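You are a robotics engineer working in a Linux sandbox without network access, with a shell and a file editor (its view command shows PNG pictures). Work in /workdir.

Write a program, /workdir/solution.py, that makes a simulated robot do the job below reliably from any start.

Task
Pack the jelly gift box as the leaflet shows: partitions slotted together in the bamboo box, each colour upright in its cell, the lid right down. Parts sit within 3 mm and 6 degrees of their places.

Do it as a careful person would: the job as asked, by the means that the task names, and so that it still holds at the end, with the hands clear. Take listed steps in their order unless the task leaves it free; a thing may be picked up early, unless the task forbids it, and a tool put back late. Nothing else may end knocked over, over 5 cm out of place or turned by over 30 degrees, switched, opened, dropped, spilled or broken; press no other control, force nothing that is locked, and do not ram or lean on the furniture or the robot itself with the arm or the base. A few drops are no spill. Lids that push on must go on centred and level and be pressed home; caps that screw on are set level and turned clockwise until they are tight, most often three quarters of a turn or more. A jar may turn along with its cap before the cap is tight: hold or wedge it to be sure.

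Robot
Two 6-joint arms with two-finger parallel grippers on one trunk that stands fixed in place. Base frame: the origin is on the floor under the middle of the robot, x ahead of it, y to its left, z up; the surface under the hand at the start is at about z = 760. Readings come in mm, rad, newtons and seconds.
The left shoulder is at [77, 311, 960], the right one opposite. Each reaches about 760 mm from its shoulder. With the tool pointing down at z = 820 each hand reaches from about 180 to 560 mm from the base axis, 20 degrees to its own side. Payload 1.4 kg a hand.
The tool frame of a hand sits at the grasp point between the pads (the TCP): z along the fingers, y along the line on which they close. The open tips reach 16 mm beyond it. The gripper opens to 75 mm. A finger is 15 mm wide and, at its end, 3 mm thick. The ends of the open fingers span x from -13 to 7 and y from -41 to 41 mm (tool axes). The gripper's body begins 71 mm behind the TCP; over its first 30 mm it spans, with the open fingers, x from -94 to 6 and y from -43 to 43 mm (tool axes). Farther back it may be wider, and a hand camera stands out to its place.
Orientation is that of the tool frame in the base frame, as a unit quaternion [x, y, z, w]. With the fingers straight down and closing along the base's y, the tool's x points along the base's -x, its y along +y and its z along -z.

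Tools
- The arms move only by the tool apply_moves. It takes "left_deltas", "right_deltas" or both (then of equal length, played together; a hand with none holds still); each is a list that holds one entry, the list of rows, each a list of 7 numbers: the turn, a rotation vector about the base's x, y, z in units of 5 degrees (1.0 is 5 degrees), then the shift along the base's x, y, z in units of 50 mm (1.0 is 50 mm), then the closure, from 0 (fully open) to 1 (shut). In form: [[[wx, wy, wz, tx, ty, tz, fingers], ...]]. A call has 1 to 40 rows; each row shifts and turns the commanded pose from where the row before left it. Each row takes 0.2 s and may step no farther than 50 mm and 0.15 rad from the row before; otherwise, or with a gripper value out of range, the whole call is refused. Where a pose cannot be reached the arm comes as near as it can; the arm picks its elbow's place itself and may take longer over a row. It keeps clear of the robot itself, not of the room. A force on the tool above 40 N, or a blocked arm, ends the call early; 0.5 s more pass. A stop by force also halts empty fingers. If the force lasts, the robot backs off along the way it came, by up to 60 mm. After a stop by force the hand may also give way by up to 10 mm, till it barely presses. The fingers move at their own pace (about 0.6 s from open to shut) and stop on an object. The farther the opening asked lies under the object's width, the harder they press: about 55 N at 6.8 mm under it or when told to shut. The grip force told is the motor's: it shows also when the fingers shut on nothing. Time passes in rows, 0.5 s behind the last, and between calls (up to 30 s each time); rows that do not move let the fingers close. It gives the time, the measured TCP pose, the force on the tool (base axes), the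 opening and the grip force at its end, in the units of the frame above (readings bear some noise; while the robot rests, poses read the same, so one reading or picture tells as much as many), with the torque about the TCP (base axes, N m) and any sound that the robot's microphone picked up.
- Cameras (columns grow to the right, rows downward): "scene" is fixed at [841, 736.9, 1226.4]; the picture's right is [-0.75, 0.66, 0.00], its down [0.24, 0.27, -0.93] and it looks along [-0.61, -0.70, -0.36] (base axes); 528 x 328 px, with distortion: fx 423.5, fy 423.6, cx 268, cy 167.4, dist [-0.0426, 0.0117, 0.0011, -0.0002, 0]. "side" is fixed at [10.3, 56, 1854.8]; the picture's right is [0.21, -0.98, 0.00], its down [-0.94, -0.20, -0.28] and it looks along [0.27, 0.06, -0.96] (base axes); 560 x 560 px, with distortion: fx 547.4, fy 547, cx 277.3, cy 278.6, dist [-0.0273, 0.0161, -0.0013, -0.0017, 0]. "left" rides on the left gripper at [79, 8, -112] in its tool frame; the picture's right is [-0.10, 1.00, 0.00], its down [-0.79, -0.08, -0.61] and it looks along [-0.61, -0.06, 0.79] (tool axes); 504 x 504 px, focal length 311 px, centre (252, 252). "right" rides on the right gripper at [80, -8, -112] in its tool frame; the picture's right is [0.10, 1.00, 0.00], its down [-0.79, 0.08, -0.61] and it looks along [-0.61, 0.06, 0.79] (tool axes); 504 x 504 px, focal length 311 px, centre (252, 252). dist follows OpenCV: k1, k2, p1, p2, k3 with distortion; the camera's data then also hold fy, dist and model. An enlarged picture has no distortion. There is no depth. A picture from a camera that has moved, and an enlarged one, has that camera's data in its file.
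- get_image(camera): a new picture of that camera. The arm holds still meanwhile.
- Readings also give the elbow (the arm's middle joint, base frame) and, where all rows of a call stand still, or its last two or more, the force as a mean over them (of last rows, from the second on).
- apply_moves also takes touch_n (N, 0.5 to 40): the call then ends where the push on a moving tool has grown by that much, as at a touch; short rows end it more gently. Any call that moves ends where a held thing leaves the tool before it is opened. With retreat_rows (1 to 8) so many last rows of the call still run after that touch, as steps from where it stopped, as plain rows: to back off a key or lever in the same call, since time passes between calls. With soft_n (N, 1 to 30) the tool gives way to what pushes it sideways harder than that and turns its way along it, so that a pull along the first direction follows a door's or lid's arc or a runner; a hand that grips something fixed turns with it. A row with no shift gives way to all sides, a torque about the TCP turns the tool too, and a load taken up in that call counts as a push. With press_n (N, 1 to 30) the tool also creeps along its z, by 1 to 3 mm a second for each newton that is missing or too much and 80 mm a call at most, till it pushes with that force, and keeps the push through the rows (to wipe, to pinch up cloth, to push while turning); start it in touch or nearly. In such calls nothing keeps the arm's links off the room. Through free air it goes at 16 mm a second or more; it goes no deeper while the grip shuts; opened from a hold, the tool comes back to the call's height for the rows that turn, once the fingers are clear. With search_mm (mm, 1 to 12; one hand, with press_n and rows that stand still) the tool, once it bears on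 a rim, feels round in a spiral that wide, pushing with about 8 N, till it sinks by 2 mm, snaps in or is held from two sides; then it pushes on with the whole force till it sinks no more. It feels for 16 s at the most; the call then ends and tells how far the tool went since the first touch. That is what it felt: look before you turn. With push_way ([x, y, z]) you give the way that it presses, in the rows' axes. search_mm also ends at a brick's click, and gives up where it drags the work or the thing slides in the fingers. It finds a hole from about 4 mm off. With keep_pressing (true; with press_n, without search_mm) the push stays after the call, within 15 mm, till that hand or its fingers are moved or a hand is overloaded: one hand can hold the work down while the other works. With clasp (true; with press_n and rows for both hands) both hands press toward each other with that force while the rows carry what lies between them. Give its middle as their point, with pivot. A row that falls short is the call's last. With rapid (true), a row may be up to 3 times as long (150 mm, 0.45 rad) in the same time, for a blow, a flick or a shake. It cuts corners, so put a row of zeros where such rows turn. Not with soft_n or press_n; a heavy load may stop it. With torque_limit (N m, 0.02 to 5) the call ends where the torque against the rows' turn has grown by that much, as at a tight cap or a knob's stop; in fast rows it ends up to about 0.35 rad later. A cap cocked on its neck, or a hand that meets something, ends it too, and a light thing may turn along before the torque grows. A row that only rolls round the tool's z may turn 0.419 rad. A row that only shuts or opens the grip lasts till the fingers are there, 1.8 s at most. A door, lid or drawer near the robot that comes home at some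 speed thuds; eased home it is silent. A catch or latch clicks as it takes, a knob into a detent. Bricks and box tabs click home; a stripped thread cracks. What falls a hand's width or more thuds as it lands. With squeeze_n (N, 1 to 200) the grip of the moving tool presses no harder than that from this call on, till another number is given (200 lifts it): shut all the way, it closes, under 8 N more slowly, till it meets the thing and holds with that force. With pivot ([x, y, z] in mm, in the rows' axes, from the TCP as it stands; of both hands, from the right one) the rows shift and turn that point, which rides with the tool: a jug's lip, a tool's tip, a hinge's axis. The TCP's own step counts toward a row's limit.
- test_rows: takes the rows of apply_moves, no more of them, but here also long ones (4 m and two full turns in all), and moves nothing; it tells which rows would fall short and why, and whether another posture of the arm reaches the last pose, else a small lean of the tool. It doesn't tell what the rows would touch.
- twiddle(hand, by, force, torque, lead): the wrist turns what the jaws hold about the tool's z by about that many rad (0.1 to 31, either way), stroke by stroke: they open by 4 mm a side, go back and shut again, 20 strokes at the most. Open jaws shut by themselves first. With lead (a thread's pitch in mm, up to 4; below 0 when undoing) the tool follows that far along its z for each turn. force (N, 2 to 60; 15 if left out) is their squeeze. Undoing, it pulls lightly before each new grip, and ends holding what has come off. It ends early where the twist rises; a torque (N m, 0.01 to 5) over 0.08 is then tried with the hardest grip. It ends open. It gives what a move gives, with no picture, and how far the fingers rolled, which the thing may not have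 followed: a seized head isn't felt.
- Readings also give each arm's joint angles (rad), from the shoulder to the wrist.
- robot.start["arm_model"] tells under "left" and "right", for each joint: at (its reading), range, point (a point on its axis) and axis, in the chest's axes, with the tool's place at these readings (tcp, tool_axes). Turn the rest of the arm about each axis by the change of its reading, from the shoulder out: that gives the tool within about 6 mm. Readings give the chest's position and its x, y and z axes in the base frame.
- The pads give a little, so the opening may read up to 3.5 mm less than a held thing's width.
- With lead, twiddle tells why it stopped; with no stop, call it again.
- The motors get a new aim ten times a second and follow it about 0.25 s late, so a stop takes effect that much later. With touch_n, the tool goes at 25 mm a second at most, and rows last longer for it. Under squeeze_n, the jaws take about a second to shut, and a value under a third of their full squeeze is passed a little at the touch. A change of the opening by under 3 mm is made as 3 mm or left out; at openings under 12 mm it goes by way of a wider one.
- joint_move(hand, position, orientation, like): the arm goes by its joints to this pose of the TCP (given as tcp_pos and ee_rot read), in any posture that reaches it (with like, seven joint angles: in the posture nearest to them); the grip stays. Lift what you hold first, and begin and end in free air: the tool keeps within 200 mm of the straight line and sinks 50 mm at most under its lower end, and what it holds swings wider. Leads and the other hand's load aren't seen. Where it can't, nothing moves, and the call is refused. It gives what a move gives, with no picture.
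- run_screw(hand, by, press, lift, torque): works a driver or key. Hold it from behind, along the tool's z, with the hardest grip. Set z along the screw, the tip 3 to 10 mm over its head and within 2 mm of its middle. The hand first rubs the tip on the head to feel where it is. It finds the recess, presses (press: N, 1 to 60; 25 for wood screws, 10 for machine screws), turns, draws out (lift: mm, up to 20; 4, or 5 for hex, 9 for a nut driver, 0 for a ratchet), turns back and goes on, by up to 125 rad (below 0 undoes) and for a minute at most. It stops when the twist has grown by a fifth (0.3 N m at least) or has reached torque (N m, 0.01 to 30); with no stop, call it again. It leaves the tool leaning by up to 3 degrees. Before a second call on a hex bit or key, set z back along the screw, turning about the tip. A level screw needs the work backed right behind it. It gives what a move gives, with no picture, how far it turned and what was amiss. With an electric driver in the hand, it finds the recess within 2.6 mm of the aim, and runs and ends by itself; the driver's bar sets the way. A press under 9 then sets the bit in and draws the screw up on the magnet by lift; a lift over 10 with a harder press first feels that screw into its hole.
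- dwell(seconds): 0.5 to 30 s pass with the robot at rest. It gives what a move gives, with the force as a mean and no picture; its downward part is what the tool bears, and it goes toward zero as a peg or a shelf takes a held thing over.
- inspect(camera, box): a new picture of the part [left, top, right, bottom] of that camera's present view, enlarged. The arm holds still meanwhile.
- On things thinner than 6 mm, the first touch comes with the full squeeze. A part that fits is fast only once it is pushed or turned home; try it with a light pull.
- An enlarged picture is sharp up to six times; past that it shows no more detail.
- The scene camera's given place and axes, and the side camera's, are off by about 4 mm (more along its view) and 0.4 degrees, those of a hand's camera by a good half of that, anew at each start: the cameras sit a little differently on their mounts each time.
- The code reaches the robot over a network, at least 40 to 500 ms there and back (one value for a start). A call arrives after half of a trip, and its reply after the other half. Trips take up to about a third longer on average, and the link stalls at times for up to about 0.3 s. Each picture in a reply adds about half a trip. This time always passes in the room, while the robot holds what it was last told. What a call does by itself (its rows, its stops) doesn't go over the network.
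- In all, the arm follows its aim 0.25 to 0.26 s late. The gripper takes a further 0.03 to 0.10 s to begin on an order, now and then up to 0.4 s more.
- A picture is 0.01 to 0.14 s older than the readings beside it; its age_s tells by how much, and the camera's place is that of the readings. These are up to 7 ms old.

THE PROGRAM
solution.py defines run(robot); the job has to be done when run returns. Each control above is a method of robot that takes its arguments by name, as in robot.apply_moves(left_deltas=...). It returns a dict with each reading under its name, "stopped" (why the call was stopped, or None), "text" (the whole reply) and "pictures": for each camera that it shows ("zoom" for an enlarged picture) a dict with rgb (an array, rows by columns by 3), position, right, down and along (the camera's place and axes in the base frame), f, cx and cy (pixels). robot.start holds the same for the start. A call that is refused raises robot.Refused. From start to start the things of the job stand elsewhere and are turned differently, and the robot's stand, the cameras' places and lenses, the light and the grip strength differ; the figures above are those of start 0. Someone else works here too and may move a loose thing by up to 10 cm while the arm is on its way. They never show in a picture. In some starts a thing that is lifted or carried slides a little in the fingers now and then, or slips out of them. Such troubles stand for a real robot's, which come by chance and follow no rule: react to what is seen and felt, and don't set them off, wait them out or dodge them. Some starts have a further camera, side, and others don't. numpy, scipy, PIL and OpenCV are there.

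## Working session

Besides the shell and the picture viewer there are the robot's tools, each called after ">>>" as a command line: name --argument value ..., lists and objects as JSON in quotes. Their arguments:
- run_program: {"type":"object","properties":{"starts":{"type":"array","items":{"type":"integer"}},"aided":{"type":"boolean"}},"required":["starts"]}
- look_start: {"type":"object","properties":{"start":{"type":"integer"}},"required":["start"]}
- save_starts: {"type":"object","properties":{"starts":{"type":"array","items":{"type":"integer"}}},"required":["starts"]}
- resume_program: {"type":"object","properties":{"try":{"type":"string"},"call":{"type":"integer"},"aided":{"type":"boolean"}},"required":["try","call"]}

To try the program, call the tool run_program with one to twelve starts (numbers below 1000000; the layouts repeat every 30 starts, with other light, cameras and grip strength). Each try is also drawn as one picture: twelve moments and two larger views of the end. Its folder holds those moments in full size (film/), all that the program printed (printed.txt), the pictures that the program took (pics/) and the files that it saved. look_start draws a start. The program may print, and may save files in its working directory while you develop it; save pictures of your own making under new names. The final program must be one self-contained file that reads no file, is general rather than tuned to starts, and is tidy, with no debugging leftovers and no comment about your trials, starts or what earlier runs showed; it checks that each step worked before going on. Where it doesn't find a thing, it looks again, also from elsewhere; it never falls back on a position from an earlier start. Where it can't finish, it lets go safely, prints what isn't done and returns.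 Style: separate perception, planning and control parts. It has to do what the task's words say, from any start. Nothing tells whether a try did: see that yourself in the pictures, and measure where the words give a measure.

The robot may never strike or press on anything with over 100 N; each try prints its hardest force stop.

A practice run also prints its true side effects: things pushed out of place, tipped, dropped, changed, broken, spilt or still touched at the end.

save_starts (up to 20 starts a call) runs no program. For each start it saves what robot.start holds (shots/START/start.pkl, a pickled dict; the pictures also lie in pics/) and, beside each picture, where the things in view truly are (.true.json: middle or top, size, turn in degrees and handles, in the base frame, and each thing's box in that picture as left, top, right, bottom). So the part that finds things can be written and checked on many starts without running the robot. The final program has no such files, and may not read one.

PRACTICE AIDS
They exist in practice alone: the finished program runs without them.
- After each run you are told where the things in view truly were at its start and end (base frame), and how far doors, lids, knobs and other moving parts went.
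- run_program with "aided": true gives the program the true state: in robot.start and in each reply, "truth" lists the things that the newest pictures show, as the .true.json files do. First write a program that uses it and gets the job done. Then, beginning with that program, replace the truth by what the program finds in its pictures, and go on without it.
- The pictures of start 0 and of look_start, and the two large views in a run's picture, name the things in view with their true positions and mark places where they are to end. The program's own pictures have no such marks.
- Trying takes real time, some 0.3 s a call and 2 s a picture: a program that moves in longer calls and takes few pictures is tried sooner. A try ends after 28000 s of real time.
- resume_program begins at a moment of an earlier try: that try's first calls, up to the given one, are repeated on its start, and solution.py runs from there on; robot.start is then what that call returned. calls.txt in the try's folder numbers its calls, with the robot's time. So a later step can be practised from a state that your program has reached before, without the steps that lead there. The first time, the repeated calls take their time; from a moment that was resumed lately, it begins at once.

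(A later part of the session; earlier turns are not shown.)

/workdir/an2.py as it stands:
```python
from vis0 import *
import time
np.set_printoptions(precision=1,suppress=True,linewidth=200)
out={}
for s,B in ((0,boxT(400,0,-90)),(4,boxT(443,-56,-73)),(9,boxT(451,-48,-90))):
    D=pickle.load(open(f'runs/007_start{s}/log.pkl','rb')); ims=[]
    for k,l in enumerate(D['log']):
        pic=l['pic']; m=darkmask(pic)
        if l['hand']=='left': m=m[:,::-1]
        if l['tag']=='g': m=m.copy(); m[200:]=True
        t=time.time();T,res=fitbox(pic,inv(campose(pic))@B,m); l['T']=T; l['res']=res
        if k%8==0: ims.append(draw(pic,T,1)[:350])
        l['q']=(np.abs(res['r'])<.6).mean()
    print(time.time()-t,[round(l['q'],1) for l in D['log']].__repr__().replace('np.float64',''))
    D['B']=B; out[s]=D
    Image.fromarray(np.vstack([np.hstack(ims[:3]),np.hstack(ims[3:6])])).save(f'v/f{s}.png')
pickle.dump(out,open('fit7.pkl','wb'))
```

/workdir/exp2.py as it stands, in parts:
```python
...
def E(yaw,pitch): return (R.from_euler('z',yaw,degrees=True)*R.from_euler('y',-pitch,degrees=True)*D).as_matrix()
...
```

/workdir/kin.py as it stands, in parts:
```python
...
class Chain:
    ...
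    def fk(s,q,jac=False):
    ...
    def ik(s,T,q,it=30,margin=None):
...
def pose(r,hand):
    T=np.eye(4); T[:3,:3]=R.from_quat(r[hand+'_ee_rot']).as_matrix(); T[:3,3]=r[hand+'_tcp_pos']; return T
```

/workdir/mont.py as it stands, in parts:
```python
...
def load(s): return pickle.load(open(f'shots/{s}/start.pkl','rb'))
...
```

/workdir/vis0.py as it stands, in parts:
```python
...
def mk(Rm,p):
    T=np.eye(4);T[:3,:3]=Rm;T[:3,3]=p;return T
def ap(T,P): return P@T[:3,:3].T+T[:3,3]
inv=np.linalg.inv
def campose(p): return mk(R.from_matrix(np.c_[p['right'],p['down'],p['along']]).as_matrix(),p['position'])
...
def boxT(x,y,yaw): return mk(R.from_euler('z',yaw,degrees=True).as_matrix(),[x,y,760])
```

```bash
cd /workdir; sed -i "s/^G=dict.*/G=dict(fx=115,fy=63.0,fz=5.4,ft=4.7,fb=2.3,ox=109.6,oy=57.6,ch=2,cz=2.9,ix=102.5,iy=50.5,H=27,ld=3.2,gw=2.0,gc=2.0,pitch=52)/" vis0.py; python3 an2.py >/dev/null
cat > an4.py <<'E'
from vis0 import *
import sys
np.set_printoptions(precision=1,suppress=True,linewidth=200,formatter={'float':lambda x:'%5.1f'%x})
out=pickle.load(open('fit7.pkl','rb'))
for s,D in out.items():
    st=pickle.load(open(f'shots/{s}/start.pkl','rb'))
    for h in ('right','left'):
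        c=Chain(st,h); X=inv(pose(st,h))@campose(st['pictures'][h]); print(s,h,X[:3,3]); E=[]
        for l in D['log']:
            if l['hand']!=h: continue
            Tr=campose(l['pic'])@inv(X); Tt=D['B']@inv(l['T'])@inv(X)
            q,_=c.ik(Tr,np.array(l['r'][h+'_joint angles'])[J]); qt,e=c.ik(Tt,q)
            l['qr']=q; l['dq']=qt-q
            if l['tag']=='rand': E.append(np.degrees(qt-q))
            if s==4 and h=='right' or (l['tag']!='rand' and s==0): print('%5s'%l['tag'],np.degrees(q).round(),'dq',np.degrees(qt-q),'dp',Tt[:3,3]-Tr[:3,3],'dw',R.from_matrix(Tt[:3,:3]@Tr[:3,:3].T).as_rotvec(degrees=True))
        print('mean',np.mean(E,0),'sd',np.std(E,0))
pickle.dump(out,open('fit7.pkl','wb'))
E
python3 an4.py
```

```text
0 right [ 79.6  -7.2 -112.0]
 j0+1 [ 43.0  23.0 101.0  34.0  95.0  11.0] dq [  2.0  -2.6   3.3  -4.1   1.5  -2.4] dp [ -4.8   7.4   5.6] dw [  0.6  -3.9   3.7]
 j0-1 [ 43.0  23.0 101.0  34.0  95.0  11.0] dq [  1.8  -2.7   3.4  -4.1   1.4  -2.5] dp [ -3.5   6.0   5.6] dw [  0.6  -3.9   3.4]
 j1+1 [ 43.0  24.0 101.0  34.0  95.0  11.0] dq [  1.8  -2.7   3.3  -4.1   1.5  -2.4] dp [ -3.3   6.1   5.5] dw [  0.6  -3.9   3.4]
 j1-1 [ 43.0  21.0 101.0  34.0  95.0  11.0] dq [  1.8  -2.7   3.3  -4.1   1.4  -2.4] dp [ -3.9   6.5   6.1] dw [  0.6  -4.0   3.4]
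 j2+1 [ 43.0  22.0 102.0  34.0  95.0  11.0] dq [  1.8  -2.7   3.2  -4.0   1.4  -2.5] dp [ -3.6   6.4   6.1] dw [  0.6  -3.9   3.5]
 j2-1 [ 43.0  22.0 101.0  34.0  95.0  11.0] dq [  1.8  -2.8   3.3  -4.1   1.4  -2.5] dp [ -3.8   6.4   6.3] dw [  0.6  -4.0   3.5]
 j3+1 [ 43.0  22.0 101.0  34.0  95.0  11.0] dq [  1.8  -2.8   3.4  -4.1   1.4  -2.5] dp [ -3.7   5.9   5.9] dw [  0.6  -4.0   3.4]
 j3-1 [ 43.0  22.0 101.0  34.0  95.0  11.0] dq [  1.9  -2.8   3.3  -4.1   1.4  -2.5] dp [ -4.3   6.8   6.1] dw [  0.6  -4.0   3.6]
 j4+1 [ 43.0  22.0 101.0  34.0  95.0  11.0] dq [  1.7  -2.8   3.5  -4.2   1.4  -2.5] dp [ -3.5   5.7   6.0] dw [  0.6  -4.0   3.4]
 j4-1 [ 43.0  22.0 101.0  34.0  94.0  10.0] dq [  1.9  -2.7   3.2  -4.0   1.3  -2.5] dp [ -4.5   7.1   6.1] dw [  0.7  -3.9   3.6]
 j5+1 [ 43.0  22.0 101.0  34.0  94.0  11.0] dq [  1.8  -2.7   3.3  -4.0   1.3  -2.4] dp [ -4.0   6.3   6.0] dw [  0.7  -3.9   3.4]
 j5-1 [ 43.0  22.0 101.0  34.0  94.0  10.0] dq [  1.8  -2.7   3.3  -4.1   1.3  -2.5] dp [ -3.8   6.4   6.1] dw [  0.7  -3.9   3.5]
    g [ 43.0  22.0 101.0  34.0  94.0  10.0] dq [  1.8  -2.7   3.3  -4.1   1.4  -2.5] dp [ -3.9   6.5   6.0] dw [  0.6  -4.0   3.5]
    g [ 43.0  22.0 101.0  34.0  94.0  10.0] dq [  1.8  -2.7   3.2  -4.0   1.3  -2.6] dp [ -3.8   6.5   6.0] dw [  0.6  -3.9   3.6]
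    g [ 43.0  22.0 101.0  34.0  94.0  10.0] dq [  1.8  -2.7   3.3  -4.1   1.3  -2.6] dp [ -3.9   6.4   5.9] dw [  0.6  -3.9   3.6]
mean [  1.8  -2.9   4.2  -4.8   1.2  -2.3] sd [  0.2   0.7   1.4   1.0   0.3   0.3]
0 left [ 80.4   7.8 -110.9]
mean [ -0.3  -1.0   1.7  -2.1  -2.5  -2.3] sd [  0.2   0.3   0.6   0.5   0.2   0.2]
4 right [ 79.5  -8.0 -111.8]
 rand [ 34.0  43.0  71.0  60.0 104.0  58.0] dq [ -0.2  -0.1   0.6  -0.2   0.0   0.6] dp [ -0.5  -2.1  -2.0] dw [ -0.1   0.2  -0.8]
 rand [ 39.0  43.0  68.0  64.0 109.0  58.0] dq [ -0.2   0.0   0.5  -0.0   0.0   0.8] dp [ -0.6  -2.1  -2.4] dw [ -0.1   0.2  -0.9]
 rand [ 42.0  46.0  50.0  82.0 109.0  57.0] dq [ -0.1  -0.0   0.7  -0.2   0.2   1.0] dp [ -0.4  -1.4  -2.9] dw [ -0.3  -0.0  -1.0]
 rand [ 35.0  37.0  77.0  56.0 102.0  45.0] dq [  0.1   0.1   0.3   0.1   0.2   0.8] dp [ -1.9  -0.3  -2.4] dw [ -0.3   0.3  -0.6]
 rand [ 45.0  35.0  77.0  62.0 114.0  55.0] dq [ -0.1   0.4   0.3   0.1   0.2   0.9] dp [ -0.6  -1.7  -4.1] dw [ -0.4   0.2  -0.9]
 rand [ 32.0  35.0  69.0  67.0  93.0  25.0] dq [  0.2  -0.0   0.3   0.1   0.4   0.8] dp [ -1.8  -0.1  -1.5] dw [ -0.4   0.2  -0.6]
 rand [ 29.0  26.0  85.0  55.0  88.0  17.0] dq [  0.2  -0.0   0.4   0.0   0.4   0.7] dp [ -1.9  -0.4  -1.6] dw [ -0.4   0.3  -0.6]
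 rand [ 29.0  22.0  99.0  39.0  86.0   4.0] dq [  0.2   0.0   0.3   0.1   0.4   0.6] dp [ -1.9  -0.7  -1.7] dw [ -0.4   0.3  -0.5]
 rand [ 37.0  26.0  85.0  54.0  97.0   8.0] dq [ -0.1  -0.0   0.5  -0.0   0.3   0.6] dp [ -0.8  -2.3  -2.0] dw [ -0.3   0.2  -0.8]
 j0+1 [ 37.0  26.0  85.0  54.0  97.0   8.0] dq [  0.2  -0.1   0.5  -0.0   0.3   0.7] dp [ -2.4  -0.4  -1.9] dw [ -0.3   0.2  -0.5]
 j0-1 [ 37.0  26.0  85.0  54.0  97.0   8.0] dq [ -0.1   0.0   0.4   0.0   0.3   0.6] dp [ -0.9  -2.1  -2.0] dw [ -0.3   0.2  -0.8]
 j1+1 [ 37.0  27.0  85.0  54.0  97.0   8.0] dq [ -0.1   0.0   0.5  -0.1   0.3   0.6] dp [ -1.0  -2.3  -2.4] dw [ -0.3   0.2  -0.8]
 j1-1 [ 37.0  25.0  85.0  54.0  97.0   8.0] dq [ -0.1  -0.0   0.5  -0.0   0.3   0.6] dp [ -0.9  -2.1  -2.0] dw [ -0.3   0.2  -0.8]
 j2+1 [ 37.0  26.0  86.0  54.0  97.0   8.0] dq [ -0.1  -0.0   0.5  -0.1   0.3   0.6] dp [ -1.1  -2.1  -2.1] dw [ -0.3   0.2  -0.8]
 j2-1 [ 37.0  26.0  85.0  54.0  97.0   8.0] dq [ -0.1  -0.0   0.4  -0.0   0.3   0.6] dp [ -1.1  -1.8  -1.9] dw [ -0.3   0.2  -0.7]
 j3+1 [ 37.0  26.0  85.0  55.0  97.0   8.0] dq [ -0.0  -0.0   0.5  -0.1   0.3   0.7] dp [ -1.3  -1.8  -2.2] dw [ -0.3   0.2  -0.7]
 j3-1 [ 37.0  26.0  85.0  54.0  97.0   8.0] dq [ -0.0  -0.0   0.5  -0.1   0.3   0.6] dp [ -1.3  -1.6  -2.1] dw [ -0.3   0.2  -0.7]
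 j4+1 [ 37.0  26.0  85.0  54.0  98.0   8.0] dq [  0.1  -0.0   0.4  -0.0   0.4   0.7] dp [ -1.5  -1.4  -2.0] dw [ -0.4   0.1  -0.7]
 j4-1 [ 37.0  26.0  85.0  54.0  97.0   8.0] dq [  0.1  -0.0   0.5  -0.1   0.3   0.7] dp [ -1.7  -1.2  -2.1] dw [ -0.3   0.2  -0.6]
 j5+1 [ 37.0  26.0  85.0  54.0  97.0   9.0] dq [  0.0   0.1   0.3   0.1   0.3   0.7] dp [ -1.2  -1.3  -1.8] dw [ -0.3   0.2  -0.7]
 j5-1 [ 37.0  26.0  85.0  54.0  97.0   8.0] dq [  0.0  -0.0   0.4  -0.0   0.3   0.6] dp [ -1.3  -1.4  -1.9] dw [ -0.3   0.2  -0.6]
    g [ 37.0  26.0  85.0  54.0  97.0   8.0] dq [  0.0  -0.1   0.6  -0.1   0.3   0.6] dp [ -1.5  -1.5  -2.2] dw [ -0.3   0.2  -0.6]
    g [ 37.0  26.0  85.0  54.0  97.0   8.0] dq [ -0.0  -0.0   0.5  -0.1   0.3   0.6] dp [ -1.2  -1.7  -2.0] dw [ -0.3   0.2  -0.7]
    g [ 37.0  26.0  85.0  54.0  97.0   8.0] dq [ -0.0   0.0   0.4  -0.0   0.3   0.6] dp [ -1.3  -1.6  -2.1] dw [ -0.3   0.2  -0.6]
 rand [ 33.0  22.0 101.0  34.0  91.0   1.0] dq [  0.2   0.1   0.3   0.1   0.5   0.6] dp [ -2.0  -0.7  -2.1] dw [ -0.5   0.3  -0.5]
 rand [ 29.0  33.0  87.0  41.0  83.0  -4.0] dq [  0.1  -0.1   0.5  -0.1   0.4   0.5] dp [ -1.7  -1.3  -1.6] dw [ -0.3   0.2  -0.5]
 rand [ 38.0  26.0  97.0  37.0 100.0   0.0] dq [ -0.1   0.1   0.4   0.0   0.3   0.5] dp [ -0.8  -2.7  -2.6] dw [ -0.4   0.3  -0.7]
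 rand [ 36.0  27.0  98.0  30.0  93.0  -9.0] dq [  0.1  -0.0   0.4   0.0   0.4   0.4] dp [ -1.6  -1.5  -1.6] dw [ -0.4   0.1  -0.5]
 rand [ 35.0  55.0  44.0  78.0  92.0 -14.0] dq [ -0.0  -0.9   2.2  -1.3   0.3   0.6] dp [ -1.3  -1.5  -2.2] dw [ -0.2  -0.2  -0.6]
 rand [ 41.0  40.0  63.0  71.0 100.0 -15.0] dq [ -0.2   0.3   0.3   0.1   0.2   0.7] dp [ -0.3  -2.4  -3.0] dw [ -0.5   0.2  -0.9]
 rand [ 35.0  17.0 109.0  28.0  91.0 -19.0] dq [  0.1   0.1   0.3   0.1   0.5   0.4] dp [ -1.6  -1.1  -2.1] dw [ -0.4   0.2  -0.4]
 rand [ 34.0  33.0  82.0  52.0  87.0 -31.0] dq [  0.1  -0.1   0.7  -0.4   0.5   0.5] dp [ -1.4  -1.4  -2.0] dw [ -0.4  -0.0  -0.5]
 rand [ 33.0  40.0  63.0  71.0  86.0 -43.0] dq [  0.0  -0.7   1.7  -1.1   0.3   0.6] dp [ -1.6  -1.6  -2.2] dw [ -0.1  -0.2  -0.6]
 rand [ 25.0  27.0  89.0  51.0  73.0 -56.0] dq [  0.0  -0.2   0.8  -0.6   0.4   0.6] dp [ -1.2  -1.2  -2.2] dw [ -0.3   0.0  -0.6]
 rand [ 43.0  56.0  47.0  78.0  99.0 -47.0] dq [ -0.3  -0.1   1.0  -0.8   0.2   0.6] dp [  1.2  -3.2  -3.2] dw [ -0.2  -0.2  -0.9]
 rand [ 32.0  51.0  53.0  77.0  80.0 -59.0] dq [  0.0   0.0   0.7  -0.6   0.4   0.7] dp [ -0.3  -1.1  -2.8] dw [ -0.5  -0.0  -0.7]
 rand [ 45.0  47.0  67.0  63.0 100.0 -57.0] dq [ -0.3   0.2   0.6  -0.4   0.2   0.5] dp [  0.7  -3.6  -3.4] dw [ -0.3  -0.0  -0.8]
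mean [ -0.0  -0.0   0.6  -0.2   0.3   0.6] sd [  0.2   0.3   0.5   0.4   0.1   0.2]
4 left [ 79.3   7.6 -111.6]
mean [ -2.0   2.2  -3.1   4.5  -1.5   1.5] sd [  0.2   1.3   2.7   1.7   0.2   0.1]
9 right [ 79.4  -7.8 -111.9]
mean [  0.4   0.5  -0.3   0.6   1.9   2.3] sd [  0.2   0.2   0.4   0.3   0.2   0.1]
9 left [ 79.9   8.2 -111.4]
mean [ -0.4   0.9  -1.4   2.2  -0.2  -0.7] sd [  0.2   0.5   1.0   0.5   0.1   0.1]
```

```bash
cd /workdir; cat > an5.py <<'E'
from vis0 import *
from scipy.optimize import least_squares
np.set_printoptions(precision=1,suppress=True,linewidth=200,formatter={'float':lambda x:'%5.2f'%x})
out=pickle.load(open('fit7.pkl','rb'))
def ex(v): return mk(R.from_rotvec(np.radians(v[3:])).as_matrix(),v[:3])
for s,D in out.items():
    st=pickle.load(open(f'shots/{s}/start.pkl','rb'))
    for h in ('right','left'):
        c=Chain(st,h); X=inv(pose(st,h))@campose(st['pictures'][h]); L=[l for l in D['log'] if l['hand']==h and l['tag']=='rand']
        dirs=[];prev=c.at
        for l in L: dirs.append(np.sign(l['qr'][0]-prev[0])); prev=l['qr']
        print(s,h)
        for name,sg in (('joint',[3]*6+[1e-3]*6),('tool',[1e-3]*6+[5]*3+[4]*3),('both',[1]*6+[5]*3+[4]*3),('j+mount',[3]*6+[2]*3+[.3]*3)):
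            sg=np.array(sg+[.5,.5,.5,.3]+[.2])
            def f(x,pr=True):
                o=[]
                for l,d in zip(L,dirs):
                    dq=np.radians(x[:6]); dq[0]+=np.radians(x[16])*d
                    Tp=c.fk(l['qr']+dq)@ex(x[6:12]); Tt=mk(np.eye(3),x[12:15])@D['B']@ex(np.r_[0,0,0,0,0,x[15]])@inv(l['T'])@inv(X)
                    o.append(np.r_[Tt[:3,3]-Tp[:3,3],R.from_matrix(Tt[:3,:3]@Tp[:3,:3].T).as_rotvec(degrees=True)])
                o=np.array(o)
                return np.r_[(o/[.5,.5,.5,.1,.1,.1]).ravel(),x/sg] if pr else o
            x=least_squares(f,np.zeros(17)).x
            print('  %8s'%name,'rms',f(x,False).std(0),'dq',x[:6],'tool',x[6:12],'bl %.2f'%x[16])
E
python3 an5.py
```

```text
0 right
     joint rms [ 1.34  0.87  1.15  0.11  0.19  0.13] dq [ 1.55 -1.50  1.94 -4.10  0.65 -4.21] tool [ 0.00 -0.00 -0.00  0.00  0.00  0.00] bl -0.05
      tool rms [ 1.06  1.21  2.04  1.51  0.91  0.30] dq [ 0.00 -0.00 -0.00 -0.00  0.00 -0.00] tool [ 0.60 -1.49 -5.56  1.39 -2.71 -1.05] bl -0.10
      both rms [ 0.54  0.53  1.10  0.12  0.17  0.11] dq [ 1.57 -1.02  1.28 -3.88  0.54 -0.31] tool [ 2.29 -3.37 -1.28  0.32  0.00 -3.36] bl -0.09
   j+mount rms [ 0.57  0.53  1.11  0.11  0.17  0.11] dq [ 1.57 -1.05  1.37 -3.94  0.54 -3.66] tool [ 2.37 -0.66 -1.26  0.31  0.02 -0.03] bl -0.09
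0 left
     joint rms [ 0.75  1.11  1.01  0.13  0.14  0.09] dq [-0.37 -0.49  0.86 -1.81 -2.57 -2.91] tool [-0.00  0.00  0.00 -0.00  0.00 -0.00] bl -0.10
      tool rms [ 1.01  0.58  1.73  0.48  1.43  0.24] dq [ 0.00 -0.00 -0.00 -0.00 -0.00 -0.00] tool [-2.58  1.25 -1.12  1.75 -1.10  1.76] bl -0.06
      both rms [ 0.48  0.45  0.86  0.11  0.12  0.09] dq [-0.38 -0.65  1.29 -2.15 -2.63 -0.23] tool [-1.93  2.12 -0.87 -0.10  0.13  2.62] bl -0.09
   j+mount rms [ 0.50  0.47  0.87  0.11  0.12  0.09] dq [-0.39 -0.69  1.38 -2.22 -2.63 -2.83] tool [-1.89  0.19 -0.90 -0.09  0.13  0.03] bl -0.09
4 right
     joint rms [ 0.55  0.46  0.69  0.12  0.15  0.10] dq [-0.12  0.20  0.25 -0.18  0.16 -0.06] tool [ 0.00 -0.00 -0.00  0.00  0.00  0.00] bl -0.13
      tool rms [ 0.29  0.28  0.74  0.11  0.15  0.10] dq [-0.00  0.00  0.00  0.00  0.00 -0.00] tool [ 1.26 -0.22  1.16  0.19  0.27  0.01] bl -0.13
      both rms [ 0.27  0.22  0.67  0.11  0.12  0.10] dq [-0.13  0.33  0.10 -0.24  0.07  0.01] tool [ 1.00 -0.08 -0.57  0.18  0.14  0.17] bl -0.15
   j+mount rms [ 0.27  0.21  0.67  0.11  0.12  0.10] dq [-0.13  0.33  0.10 -0.24  0.07  0.17] tool [ 0.99 -0.20 -0.55  0.17  0.13  0.01] bl -0.15
4 left
     joint rms [ 0.76  0.50  0.74  0.08  0.18  0.10] dq [-1.80  1.21 -1.01  3.57 -1.26  2.86] tool [ 0.00  0.00 -0.00  0.00  0.00 -0.00] bl -0.12
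      tool rms [ 1.45  0.81  1.33  1.45  1.38  0.40] dq [-0.00  0.00  0.00  0.00 -0.00  0.00] tool [ 2.04  1.66  5.15  0.64  3.00 -0.89] bl -0.17
      both rms [ 0.42  0.38  0.85  0.07  0.17  0.10] dq [-1.75  1.57 -0.96  3.19 -1.23  0.21] tool [-0.62 -1.34 -3.43  0.04 -0.00 -2.66] bl -0.14
   j+mount rms [ 0.42  0.39  0.86  0.08  0.17  0.10] dq [-1.74  1.61 -1.19  3.37 -1.23  2.83] tool [-0.47  0.75 -2.84  0.04 -0.00 -0.04] bl -0.14
9 right
     joint rms [ 0.46  0.22  0.47  0.11  0.11  0.07] dq [ 0.41  0.26  0.01  0.58  2.07  3.05] tool [-0.00  0.00  0.00 -0.00  0.00 -0.00] bl -0.15
      tool rms [ 0.54  0.52  0.75  0.46  0.98  0.18] dq [-0.00  0.00  0.00  0.00  0.00  0.00] tool [ 0.20  1.93  1.49  1.22  0.78  1.65] bl -0.11
      both rms [ 0.27  0.28  0.45  0.08  0.10  0.07] dq [ 0.37  0.07  0.26  0.39  2.11  0.23] tool [-0.43  2.47  0.44 -0.13  0.13  2.55] bl -0.13
   j+mount rms [ 0.27  0.28  0.45  0.08  0.10  0.07] dq [ 0.37  0.07  0.25  0.40  2.11  2.77] tool [-0.37  0.54  0.42 -0.12  0.13  0.02] bl -0.13
9 left
     joint rms [ 1.32  1.03  0.62  0.09  0.08  0.11] dq [-0.51  0.51 -0.46  1.58 -0.32 -1.33] tool [ 0.00  0.00 -0.00 -0.00  0.00 -0.00] bl -0.09
      tool rms [ 0.47  0.36  0.78  0.56  0.56  0.24] dq [-0.00  0.00  0.00  0.00 -0.00 -0.00] tool [ 3.02  2.13  0.70 -0.11  1.35  1.51] bl -0.13
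      both rms [ 0.33  0.33  0.61  0.05  0.08  0.11] dq [-0.55  0.82 -0.38  1.13 -0.36 -0.09] tool [ 1.55  0.97 -3.72 -0.18  0.09  0.92] bl -0.12
   j+mount rms [ 0.34  0.33  0.62  0.05  0.08  0.11] dq [-0.54  0.83 -0.49  1.23 -0.36 -1.01] tool [ 1.64  0.29 -3.32 -0.17  0.09  0.01] bl -0.12
```

```bash
cd /workdir; cat > reach.py <<'E'
from vis0 import *
import json
D=R.from_quat([0,1,0,0])
def E(yaw,pitch): return (R.from_euler('z',yaw,degrees=True)*R.from_euler('y',-pitch,degrees=True)*D).as_matrix()
def things(s):
    T={}
    for c in ('scene','side','left','right'):
        for t in json.load(open(f'shots/{s}/pics/000_{c}.true.json'))['things']: T[(t['name'],tuple(t['centre']))]=t
    return list(T.values())
def ok(c,p,yaw,pitch,lift=30):
    b=c.pt[0]; a=np.arctan2(p[1]-b[1],p[0]-b[0]); sg=c.ax[0][2]
    q=np.array([a*sg,0.7,1.2,1.0,1.57,np.clip((a-np.radians(yaw))*sg,-2,2)])
    for dz in (0,lift):
        q,e=c.ik(mk(E(yaw,pitch),np.array(p)+[0,0,dz]),q,margin=0.07)
        if e>.1 or q[2]<0.3: return False
    return True
def minp(c,p,yaws,lift=30):
    for pitch in range(0,56,5):
        if any(ok(c,p,y,pitch,lift) for y in yaws): return pitch
    return 99
if __name__=='__main__':
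  for s in range(20):
    st=pickle.load(open(f'shots/{s}/start.pkl','rb')); C={h:Chain(st,h) for h in ('left','right')}; Th=things(s)
    get=lambda n:[t for t in Th if t['name']==n]
    b=get('bamboo box')[0]; B=boxT(*b['centre'][:2],b['yaw']); by=b['yaw']; Rr=C['right']
    o=f"{s:2d} box {b['centre'][:2]} {by}"
    o+=' long %d/%d'%tuple(minp(Rr,ap(B,np.array([d,0,32.])),[by+180]) for d in (26,78))
    o+=' short '+str([minp(Rr,ap(B,np.array([d,-26,32.])),[by+90]) for d in (-52,0,52)])
    o+=' pickL %d'%minp(Rr,np.array(get('long partition')[0]['centre'])+[0,-26,16],[90,-90])
    o+=' pickS '+str([minp(Rr,np.array(t['centre'])+[0,0,16],[90]) for t in get('short partition')][:1])
    l=get('clear lid')[0]; o+=' lid %d %d'%(minp(Rr,l['centre'][:2]+[830],[(l['yaw']+90)%180-90+k for k in (0,180,-180)],40),minp(Rr,ap(B,np.array([0,0,70.])),[by+180],40))
    print(o)
    o='     '
    for h in C:
        c=C[h]; az=lambda p:np.degrees(np.arctan2(p[1]-c.pt[0][1],p[0]-c.pt[0][0]))
        P=[ap(B,np.array([x,y,42.])) for y in (-26,26) for x in (-78,-26,26,78)]
        o+=h[0]+' cells '+' '.join('%2d'%minp(c,p,[az(p)]) for p in P)
        P=[np.array(t['centre'])+[0,0,19] for t in get('jelly cup')]
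        o+=' tray '+' '.join('%2d'%minp(c,p,[az(p)]) for p in P)+' | '
    print(o)
E
time python3 reach.py
```

```text
 0 box [400.0, 0.0] -90.0 long 0/0 short [0, 0, 0] pickL 0 pickS [0] lid 0 0
     l cells  0  0  0  5  0  0  5 15 tray  0  0  0  0  0  0  0  0 | r cells  5  0  0  0 15  5  0  0 tray 45 30 15 55 25 99 45 30 | 
 1 box [406.0, -47.0] -89.0 long 0/0 short [0, 0, 0] pickL 0 pickS [0] lid 0 0
     l cells  0  0  5 15  0  5 15 25 tray  0  0  0  0  0  0  0  0 | r cells  0  0  0  0  5  0  0  0 tray 40 25  5 40 10 45 30 15 | 
 2 box [394.0, -111.0] -90.0 long 0/0 short [0, 0, 0] pickL 0 pickS [0] lid 0 0
     l cells  0  5 15 25  5 15 25 30 tray  0  0  0  0  0  0  0  0 | r cells  0  0  0  0  0  0  0  0 tray 20  5  0 20  0 30 15  0 | 
 3 box [493.0, -6.0] -85.0 long 5/0 short [15, 5, 0] pickL 0 pickS [0] lid 0 20
     l cells  0  5 15 25 10 15 25 30 tray  0  0  0  0  0  0  0  0 | r cells 20 10  5  0 30 20 15 10 tray 99 45 30 99 40 99 99 50 | 
 4 box [443.0, -56.0] -73.0 long 0/0 short [0, 0, 0] pickL 0 pickS [0] lid 0 0
     l cells  0  5 15 25  0 10 20 30 tray  0  0  0  0  0  0  0  0 | r cells  0  0  0  0 10  5  0  0 tray 40 25 10 45 15 50 35 25 | 
 5 box [549.0, -105.0] -99.0 long 5/0 short [15, 5, 0] pickL 0 pickS [0] lid 25 20
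     l cells 25 30 35 45 35 40 50 55 tray  0  0  0  0  0  5 15 15 | r cells 20 10  5  0 30 20 15 10 tray 40 25 15 55 25 99 55 40 | 
 6 box [564.0, 70.0] -105.0 long 35/25 short [99, 45, 30] pickL 0 pickS [0] lid 99 45
     l cells 10 15 15 20 25 25 25 30 tray  0  0  0  0  0 10  5 10 | r cells 50 40 30 20 55 45 35 25 tray 99 99 45 99 99 99 99 99 | 
 7 box [500.0, 0.0] -90.0 long 10/0 short [20, 10, 0] pickL 0 pickS [0] lid 0 20
     l cells  0  5 15 20 10 15 25 30 tray  0  0  0  0  0  0  0  0 | r cells 20 15  5  0 30 25 15 10 tray 55 40 25 99 40 99 99 55 | 
 8 box [445.0, 47.0] -92.0 long 5/0 short [20, 5, 0] pickL 0 pickS [0] lid 0 15
     l cells  0  0  0  5  0  0  5 15 tray  0  0  0  0  0  0  0  0 | r cells 20 10  5  0 30 20 10  5 tray 99 45 30 99 35 99 99 45 | 
 9 box [451.0, -48.0] -90.0 long 0/0 short [0, 0, 0] pickL 0 pickS [0] lid 0 0
     l cells  0  5 15 20  5 15 20 30 tray  0  0  0  0  0  0  0  0 | r cells  5  0  0  0 15 10  0  0 tray 40 15  5 45 20 55 40 25 | 
10 box [508.0, -11.0] -88.0 long 10/0 short [15, 10, 0] pickL 0 pickS [0] lid 0 20
     l cells  5 10 15 25 15 20 25 35 tray  0  0  0  0  0  0  0  0 | r cells 20 15  5  0 30 25 20 15 tray 55 40 25 99 35 99 99 45 | 
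11 box [439.0, -150.0] -88.0 long 0/0 short [0, 0, 0] pickL 0 pickS [0] lid 0 0
     l cells 10 20 30 40 20 25 35 45 tray  0  0  0  0  0  0  0  0 | r cells  0  0  0  0  0  0  0  0 tray 10  0  0 20  5 35 25 15 | 
12 box [514.0, 8.0] -88.0 long 20/5 short [20, 15, 5] pickL 0 pickS [0] lid 20 30
     l cells  0 10 15 25 15 20 25 30 tray  0  0  0  0  0  0  0  0 | r cells 25 15 10  5 35 25 20 15 tray 55 35 25 99 35 99 99 50 | 
13 box [391.0, -77.0] -89.0 long 0/0 short [0, 0, 0] pickL 0 pickS [0] lid 0 0
     l cells  0  0 10 20  0  5 15 25 tray  0  0  0  0  0  0  0  0 | r cells  0  0  0  0  0  0  0  0 tray 25 15  0 30  0 35 25 10 | 
14 box [499.0, -94.0] -71.0 long 0/0 short [0, 0, 0] pickL 0 pickS [0] lid 0 0
     l cells 10 20 30 40 15 25 35 50 tray  0  0  0  0  0  0  0 10 | r cells  0  0  0  0 15 10 10 10 tray 35 25 10 45 20 55 40 30 | 
15 box [511.0, 67.0] -86.0 long 30/20 short [35, 25, 15] pickL 0 pickS [0] lid 15 40
     l cells  0  0 10 15  5 10 20 25 tray  0  0  0  0  0  0  0  0 | r cells 35 25 20 10 40 35 30 20 tray 99 99 45 99 50 99 99 55 | 
16 box [450.0, -150.0] -90.0 long 0/0 short [0, 0, 0] pickL 0 pickS [0] lid 0 0
     l cells 10 20 30 40 20 30 40 50 tray  0  0  0  0  0  0  0  0 | r cells  0  0  0  0  0  0  0  0 tray 20  5  0 25  0 30 20  5 | 
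17 box [507.0, 42.0] -95.0 long 20/10 short [35, 20, 10] pickL 0 pickS [0] lid 0 30
     l cells  0  5 10 15 10 15 20 25 tray  0  0  0  0  0  0  0  0 | r cells 30 20 15  5 40 30 25 15 tray 99 45 35 99 45 99 99 55 | 
18 box [567.0, 60.0] -88.0 long 55/45 short [45, 35, 25] pickL 0 pickS [0] lid 99 99
     l cells 10 15 20 25 20 25 30 35 tray  0  0  0  0  0  5  5 10 | r cells 40 35 25 20 55 45 40 30 tray 99 99 40 99 55 99 99 99 | 
19 box [397.0, 0.0] -120.0 long 0/0 short [0, 0, 0] pickL 0 pickS [0] lid 0 0
     l cells  0  0  0  0  0  0  5  5 tray  0  0  0  0  0  0  0  0 | r cells 10  0  0  0 15  5  0  0 tray 45 30 15 55 25 99 50 35 | 
real	0m29.359s
user	0m29.361s
sys	0m0.132s
```

```bash
cd /workdir; cat > exp3.py <<'E'
LOG=[]
np.set_printoptions(precision=1,suppress=True,linewidth=200)
D=R.from_quat([0,1,0,0])
def E(yaw,pitch): return (R.from_euler('z',yaw,degrees=True)*R.from_euler('y',-pitch,degrees=True)*D).as_matrix()
def mk(Rm,p):
    T=np.eye(4);T[:3,:3]=Rm;T[:3,3]=p;return T
def diff(A,B): return np.r_[A[:3,3]-B[:3,3],R.from_matrix(A[:3,:3]@B[:3,:3].T).as_rotvec()]
class Arm:
    def __init__(s,robot,hand):
        s.robot=robot;s.hand=hand;s.c=Chain(robot.start,hand);s.C=pose(robot.start,hand);s.g=0;s.take(robot.start)
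        s.b=np.array([4,14,10,7,7,8])*1e-3; s.bias=np.zeros(6); s.dir=np.zeros(6)
    def take(s,r):
        s.r=r; s.T=pose(r,s.hand); s.q,_=s.c.ik(s.T,np.array(r[s.hand+'_joint angles'])[J])
    def send(s,Ts,still=1,**k):
        rows=[]
        for T in Ts:
            d=diff(T,s.C); rows.append(list(np.degrees(d[3:])/5)+list(d[:3]/50)+[s.g]); s.C=T
        rows+=[[0]*6+[s.g]]*still
        s.take(s.robot.apply_moves(**{s.hand+'_deltas':[rows]},**k))
        if s.r['stopped']: print('STOP',s.r['stopped'],s.r['text'][:200],s.r['text'][-300:])
    def go(s,T,step=20,tag='',**k):
        d=diff(T,s.T); n=int(max(1,np.ceil(np.linalg.norm(d[:3])/step),np.ceil(np.linalg.norm(d[3:])/0.08)))
        q=s.q; Ts=[]; q0=s.q.copy()
        for i in range(1,n+1):
            qn,e=s.c.ik(mk(R.from_rotvec(d[3:]*i/n).as_matrix()@s.T[:3,:3],s.T[:3,3]+d[:3]*i/n),q)
            s.dir=np.clip((qn-q)*n/0.0015,-1,1)
            if i==1 and n>1: Ts.append(s.c.fk(q+s.dir*s.b*.8+s.bias))
            q=qn; Ts.append(s.c.fk(q+s.dir*s.b+s.bias))
        s.send(Ts,**k)
        LOG.append(dict(tag=tag,q0=q0,qt=q,q=s.q.copy(),qc=q+s.dir*s.b+s.bias,err=diff(s.T,T),n=n))
        s.bias+=np.where(np.abs(s.dir)>.9,np.clip(q-s.q,-.006,.006)*.3,0)
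        return diff(s.T,T)
    def fine(s,T,step=20,tol=.5):
        o=[]
        for i in range(6):
            e=s.go(T,step,tag='fine%d'%i); o.append(round(float(np.linalg.norm(e[:3])),1))
            if o[-1]<tol: break
        print('fine',T[:3,3],o,np.degrees(e[3:]))
    def grip(s,w,**k):
        s.g=1-w/75; s.send([],still=3,**k); print('grip',w,s.r[s.hand+'_gripper_width'],s.r[s.hand+'_finger_force'],s.r[s.hand+'_contact_force'])
    def shot(s,tag):
        r=s.robot.get_image(camera=s.hand)
        print(tag,[(t['name'],t['centre'],t['yaw'],t['tilt']) for t in r['truth'] if t['name'].startswith(tag)][:9],s.r[s.hand+'_gripper_width'])
def run(robot):
    a=Arm(robot,'right'); l=Arm(robot,'left')
    l.go(mk(E(0,0),[280,400,980]))
    for yaw in (0,90):
        a.fine(mk(E(yaw,0),[483,-320,880])); a.shot('clear')
        a.fine(mk(E(yaw,0),[484,-318,833]),5); a.grip(0,squeeze_n=20); a.shot('clear')
        a.go(mk(E(yaw,0),[484,-318,863]),5); a.shot('clear')
        a.go(mk(E(yaw,0),[484,-318,833]),5); a.grip(75)
        a.go(mk(E(yaw,0),[484,-318,880]),10)
    a.grip(18)
    a.fine(mk(E(90,0),[379,-346,830])); a.shot('long')
    a.fine(mk(E(90,0),[379,-346,795]),5); a.shot('long'); a.grip(0); a.shot('long')
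    a.go(mk(E(90,0),[379,-346,830]),5); a.shot('long')
    a.fine(mk(E(90,0),[379,-346,815]),5); a.shot('long')
    a.go(mk(E(90,0),[379,-346,795]),3); a.shot('long')
    a.go(mk(E(90,0),[379,-346,775]),3,touch_n=6); print(a.r['text'][-700:],a.T[:3,3])
    a.send([],still=2); print(a.T[:3,3])
    up=a.C.copy(); up[2,3]+=20; a.grip(18); a.send([up]); print('after up 20',a.T[:3,3]); a.C=a.T.copy()
    a.go(mk(E(90,0),[379,-346,880]))
    a.go(mk(E(17,0),[474,-158,850])); a.fine(mk(E(17,0),[474.5,-156,820])); a.grip(25); a.shot('bamboo')
    a.fine(mk(E(17,0),[474.5,-156,792]),5); a.grip(0,squeeze_n=40); a.shot('bamboo')
    a.go(mk(E(5,0),[350,-170,793]),8); print(a.r['right_contact_force']); a.shot('bamboo'); a.grip(25)
    a.go(mk(E(5,0),[350,-170,880]),10); a.shot('bamboo'); a.grip(55)
    a.go(mk(E(60,15),[297,147,880]));  a.fine(mk(E(60,15),[297,147,840])); a.shot('jelly')
    a.fine(mk(E(60,15),[297,147,806]),5); a.grip(0,squeeze_n=10); a.shot('jelly')
    a.go(mk(E(60,15),[297,147,860]),8); a.shot('jelly'); a.go(mk(E(60,15),[297,147,806]),5); a.grip(55); a.go(mk(E(60,15),[297,147,880]))
    pickle.dump(LOG,open('log.pkl','wb'))
E
cat kin.py exp3.py > solution.py
```

```text
(no output)
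```

>>> run_program --starts '[4]' --aided true

```text
start 4: the program ran to its end; ended at 183 s after 118 calls; force stops 0; side effects: none; picture: runs/008_start4/film.png
truly, at the start (base frame, mm): bamboo box middle [443.0, -56.0, 773.0], turned -73.0 degrees; jelly cup middle [310.0, 279.0, 783.0], turned -96.0 degrees; jelly cup middle [303.0, 212.0, 783.0], turned -56.0 degrees; jelly cup middle [296.0, 146.0, 783.0], turned -16.0 degrees; jelly cup middle [377.0, 272.0, 783.0], turned 24.0 degrees; jelly cup middle [363.0, 139.0, 783.0], turned 104.0 degrees; jelly cup middle [444.0, 265.0, 783.0], turned 144.0 degrees; jelly cup middle [436.0, 198.0, 783.0], turned -176.0 degrees; jelly cup middle [429.0, 131.0, 783.0], turned -136.0 degrees; long partition middle [378.0, -320.0, 777.0], turned -90.0 degrees; short partition middle [276.0, -320.0, 777.0], turned -90.0 degrees; short partition middle [310.0, -320.0, 777.0], turned -90.0 degrees; short partition middle [344.0, -320.0, 777.0], turned -90.0 degrees; clear lid middle [483.0, -320.0, 799.0], turned -90.0 degrees; partition board middle [405.0, -320.0, 767.0], turned -90.0 degrees; blue jelly cup middle [370.0, 205.0, 783.0], turned 64.0 degrees
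truly, at the end (base frame, mm): bamboo box middle [339.0, -67.0, 773.0], turned -85.0 degrees; jelly cup middle [310.0, 279.0, 783.0], turned -96.0 degrees; jelly cup middle [303.0, 212.0, 783.0], turned -56.0 degrees; jelly cup middle [296.0, 143.0, 783.0], turned -17.0 degrees; jelly cup middle [377.0, 272.0, 783.0], turned 24.0 degrees; jelly cup middle [363.0, 139.0, 783.0], turned 104.0 degrees; jelly cup middle [444.0, 265.0, 783.0], turned 144.0 degrees; jelly cup middle [436.0, 198.0, 783.0], turned -176.0 degrees; jelly cup middle [429.0, 131.0, 783.0], turned -136.0 degrees; long partition middle [393.0, -321.0, 773.0], turned -90.0 degrees; short partition middle [277.0, -320.0, 777.0], turned -90.0 degrees; short partition middle [311.0, -320.0, 777.0], turned -90.0 degrees; short partition middle [345.0, -320.0, 777.0], turned -90.0 degrees; clear lid middle [483.0, -320.0, 799.0], turned -90.0 degrees; blue jelly cup middle [370.0, 205.0, 783.0], turned 64.0 degrees; jelly tray middle [370.0, 205.0, 766.0], turned -96.0 degrees
 tool's z of: [3.84, -0.349]
chest position: [0.1, -0.0, 959.9]
chest axes: [[1.0, 0.0, 0.0], [0.0, 1.0, 0.0], [0.0, 0.0, 1.0]]
stopped in row 4 (right hand): the force on the tool changed by as much as was asked; the commanded pose now lies on the row's line, as far along as the tool got [ 376.8 -345.6  805.1]
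[ 376.9 -345.6  805. ]
grip 18 18.4 0.1 [0.9, -0.2, 0.5]
after up 20 [ 374.5 -346.   819.1]
fine [ 474.5 -156.   820. ] [5.9, 5.8, 4.9, 5.5, 5.2, 5.5] [-0.  -0.5 -0.3]
grip 25 25.3 0.1 [-0.4, 0.5, 0.0]
bamboo [('bamboo box', [443.0, -56.0, 773.0], -73.0, 0)] 25.3
fine [ 474.5 -156.   792. ] [6.7, 4.3, 3.5, 4.3, 2.5, 3.0] [ 0.2 -0.4  0. ]
grip 0 6.4 51.6 [2.2, 0.2, 0.3]
bamboo [('bamboo box', [443.0, -56.0, 774.0], -73.0, 0)] 6.4
[4.7, 0.8, 0.1]
bamboo [('bamboo box', [339.0, -67.0, 774.0], -85.0, 0)] 6.4
grip 25 24.6 0.1 [-0.5, -0.5, 0.6]
bamboo [('bamboo box', [339.0, -67.0, 773.0], -85.0, 0)] 24.6
grip 55 54.5 0.0 [0.6, -0.5, -1.9]
fine [297. 147. 840.] [4.0, 4.3, 4.0, 1.5, 1.6, 3.0] [ 0.4 -0.4  0.2]
jelly [('jelly cup', [310.0, 279.0, 783.0], -96.0, 0), ('jelly cup', [303.0, 212.0, 783.0], -56.0, 0), ('jelly cup', [296.0, 146.0, 783.0], -16.0, 0), ('jelly cup', [377.0, 272.0, 783.0], 24.0, 0), ('jelly cup', [363.0, 139.0, 783.0], 104.0, 0), ('jelly cup', [444.0, 265.0, 783.0], 144.0, 0), ('jelly cup', [436.0, 198.0, 783.0], -176.0, 0), ('jelly cup', [429.0, 131.0, 783.0], -136.0, 0), ('jelly tray', [370.0, 205.0, 766.0], -96.0, 0)] 54.5
fine [297. 147. 806.] [1.6, 1.3, 1.2, 1.4, 1.1, 1.7] [ 0.1 -0.  -0.1]
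grip 0 32.9 9.4 [1.8, 3.1, 0.5]
jelly [('jelly cup', [310.0, 279.0, 783.0], -96.0, 0), ('jelly cup', [303.0, 212.0, 783.0], -56.0, 0), ('jelly cup', [299.0, 144.0, 783.0], -18.0, 0), ('jelly cup', [377.0, 272.0, 783.0], 24.0, 0), ('jelly cup', [363.0, 139.0, 783.0], 104.0, 0), ('jelly cup', [444.0, 265.0, 783.0], 144.0, 0), ('jelly cup', [436.0, 198.0, 783.0], -176.0, 0), ('jelly cup', [429.0, 131.0, 783.0], -136.0, 0), ('jelly tray', [370.0, 205.0, 766.0], -96.0, 0)] 32.9
jelly [('jelly cup', [310.0, 279.0, 783.0], -96.0, 0), ('jelly cup', [303.0, 212.0, 783.0], -56.0, 0), ('jelly cup', [300.0, 146.0, 837.0], -18.0, 0), ('jelly cup', [377.0, 272.0, 783.0], 24.0, 0), ('jelly cup', [363.0, 139.0, 783.0], 104.0, 0), ('jelly cup', [444.0, 265.0, 783.0], 144.0, 0), ('jelly cup', [436.0, 198.0, 783.0], -176.0, 0), ('jelly cup', [429.0, 131.0, 783.0], -136.0, 0), ('jelly tray', [370.0, 205.0, 766.0], -96.0, 0)] 32.9
grip 55 54.7 0.1 [0.1, -0.5, -0.7]
```

```bash
cd /workdir; head -n 62 runs/008_start4/printed.txt | cut -c1-260; ls runs/008_start4/pics/*.png | xargs -n1 basename | tr '\n' ' '
```

```text
fine [ 483. -320.  880.] [1.2, 1.1, 1.3, 1.1, 1.7, 1.7] [ 0.3  0.2 -0.2]
clear [('clear lid', [483.0, -320.0, 799.0], -90.0, 0)] 75.0
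fine [ 484. -318.  833.] [1.0, 2.9, 2.1, 0.8, 1.9, 2.3] [ 0.   0.1 -0.2]
grip 0 46.7 16.2 [-6.3, 0.7, 0.3]
clear [('clear lid', [483.0, -319.0, 800.0], -90.0, 0)] 46.7
clear [('clear lid', [483.0, -319.0, 826.0], -90.0, 0)] 46.7
grip 75 74.8 0.0 [1.9, -0.1, 1.2]
fine [ 483. -320.  880.] [0.7, 0.7, 1.0, 1.5, 1.3, 2.0] [0.1 0.2 0.1]
clear [('clear lid', [481.0, -319.0, 799.0], -90.0, 0)] 74.8
fine [ 484. -318.  833.] [1.9, 1.0, 0.6, 0.9, 1.2, 0.2] [ 0.2 -0.  -0.2]
grip 0 19.8 16.9 [-1.8, -0.2, 1.0]
clear [('clear lid', [483.0, -319.0, 799.0], -90.0, 0)] 19.8
clear [('clear lid', [483.0, -319.0, 826.0], -90.0, 0)] 19.8
grip 75 74.5 0.0 [-1.0, -0.8, -0.7]
grip 18 17.7 0.2 [-1.0, 0.2, -1.5]
fine [ 379. -346.  830.] [2.6, 1.6, 0.6, 1.0, 1.4, 1.3] [ 0.   0.  -0.2]
long [('long partition', [378.0, -320.0, 777.0], -90.0, 0)] 17.7
fine [ 379. -346.  795.] [1.8, 0.8, 1.1, 2.9, 0.8, 1.6] [0.  0.2 0. ]
long [('long partition', [378.0, -320.0, 777.0], -90.0, 0)] 17.7
grip 0 2.3 17.8 [0.0, -0.5, 0.1]
long [('long partition', [379.0, -320.0, 777.0], -91.0, 1)] 2.3
long [('long partition', [381.0, -321.0, 811.0], -90.0, 1)] 2.3
fine [ 379. -346.  815.] [2.4, 1.2, 1.1, 0.7, 0.5, 0.5] [-0.1 -0.1 -0.2]
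long [('long partition', [379.0, -321.0, 795.0], -91.0, 1)] 2.3
long [('long partition', [377.0, -321.0, 785.0], -90.0, 1)] 2.3
STOP stopped in row 4 (right hand): the force on the tool changed by as much as was asked; the commanded pose now lies on the row's line, as far along as the tool got time_s: 108.0
left_tcp_pos: [280.8, 403.7, 980.0]
left_ee_rot: [0.001, 1.0, 0.004, -0.004]
left_contact_force: [-0.5, -0.5, 0.5]
left_moment: [0.03, 0.0, -0.01]
left_gripper_width: 75.0
left_finger_fo n about the tool's z of: [3.84, -0.349]
chest position: [0.1, -0.0, 959.9]
chest axes: [[1.0, 0.0, 0.0], [0.0, 1.0, 0.0], [0.0, 0.0, 1.0]]
stopped in row 4 (right hand): the force on the tool changed by as much as was asked; the commanded pose now lies on the row's line, as far along as the tool got
0, 1.775, 1.321, 1.58, -0.37]
left_elbow: [91.0, 312.0, 1224.1]
right_tcp_pos: [376.8, -345.6, 805.1]
right_ee_rot: [0.708, -0.707, -0.002, 0.003]
right_contact_force: [-0.6, -0.1, -0.2]
right_moment: [0.02, 0.05, 0.05]
right_gripper_width: 2.3
right_finger_force: 18.3
right_joint angles: [-0.003, 0.396, 0.0, 2.093, 0.66, 1.573, -1.576]
right_elbow: [182.0, -300.0, 1203.0]
right joints allow a turn about the tool's z of: [3.84, -0.349]
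chest position: [0.1, -0.0, 959.9]
chest axes: [[1.0, 0.0, 0.0], [0.0, 1.0, 0.0], [0.0, 0.0, 1.0]]
stopped in row 4 (right hand): the force on the tool changed by as much as was asked; the commanded pose now lies on the row's line, as far along as the tool got [ 376.8 -345.6  805.1]
[ 376.9 -345.6  805. ]
grip 18 18.4 0.1 [0.9, -0.2, 0.5]
after up 20 [ 374.5 -346.   819.1]
fine [ 474.5 -156.   820. ] [5.9, 5.8, 4.9, 5.5, 5.2, 5.5] [-0.  -0.5 -0.3]
grip 25 25.3 0.1 [-0.4, 0.5, 0.0]
bamboo [('bamboo box', [443.0, -56.0, 773.0], -73.0, 0)] 25.3
fine [ 474.5 -156.   792. ] [6.7, 4.3, 3.5, 4.3, 2.5, 3.0] [ 0.2 -0.4  0. ]
grip 0 6.4 51.6 [2.2, 0.2, 0.3]
bamboo [('bamboo box', [443.0, -56.0, 774.0], -73.0, 0)] 6.4
[4.7, 0.8, 0.1]
bamboo [('bamboo box', [339.0, -67.0, 774.0], -85.0, 0)] 6.4
grip 25 24.6 0.1 [-0.5, -0.5, 0.6]
bamboo [('bamboo box', [339.0, -67.0, 773.0], -85.0, 0)] 24.6
000_left.png 000_right.png 000_scene.png 000_side.png 010_right.png 020_right.png 022_right.png 035_right.png 045_right.png 047_right.png 061_right.png 070_right.png 072_right.png 075_right.png 083_right.png 085_right.png 102_right.png 111_right.png 114_right.png 117_right.png 127_right.png 136_right.png 139_right.png 
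```

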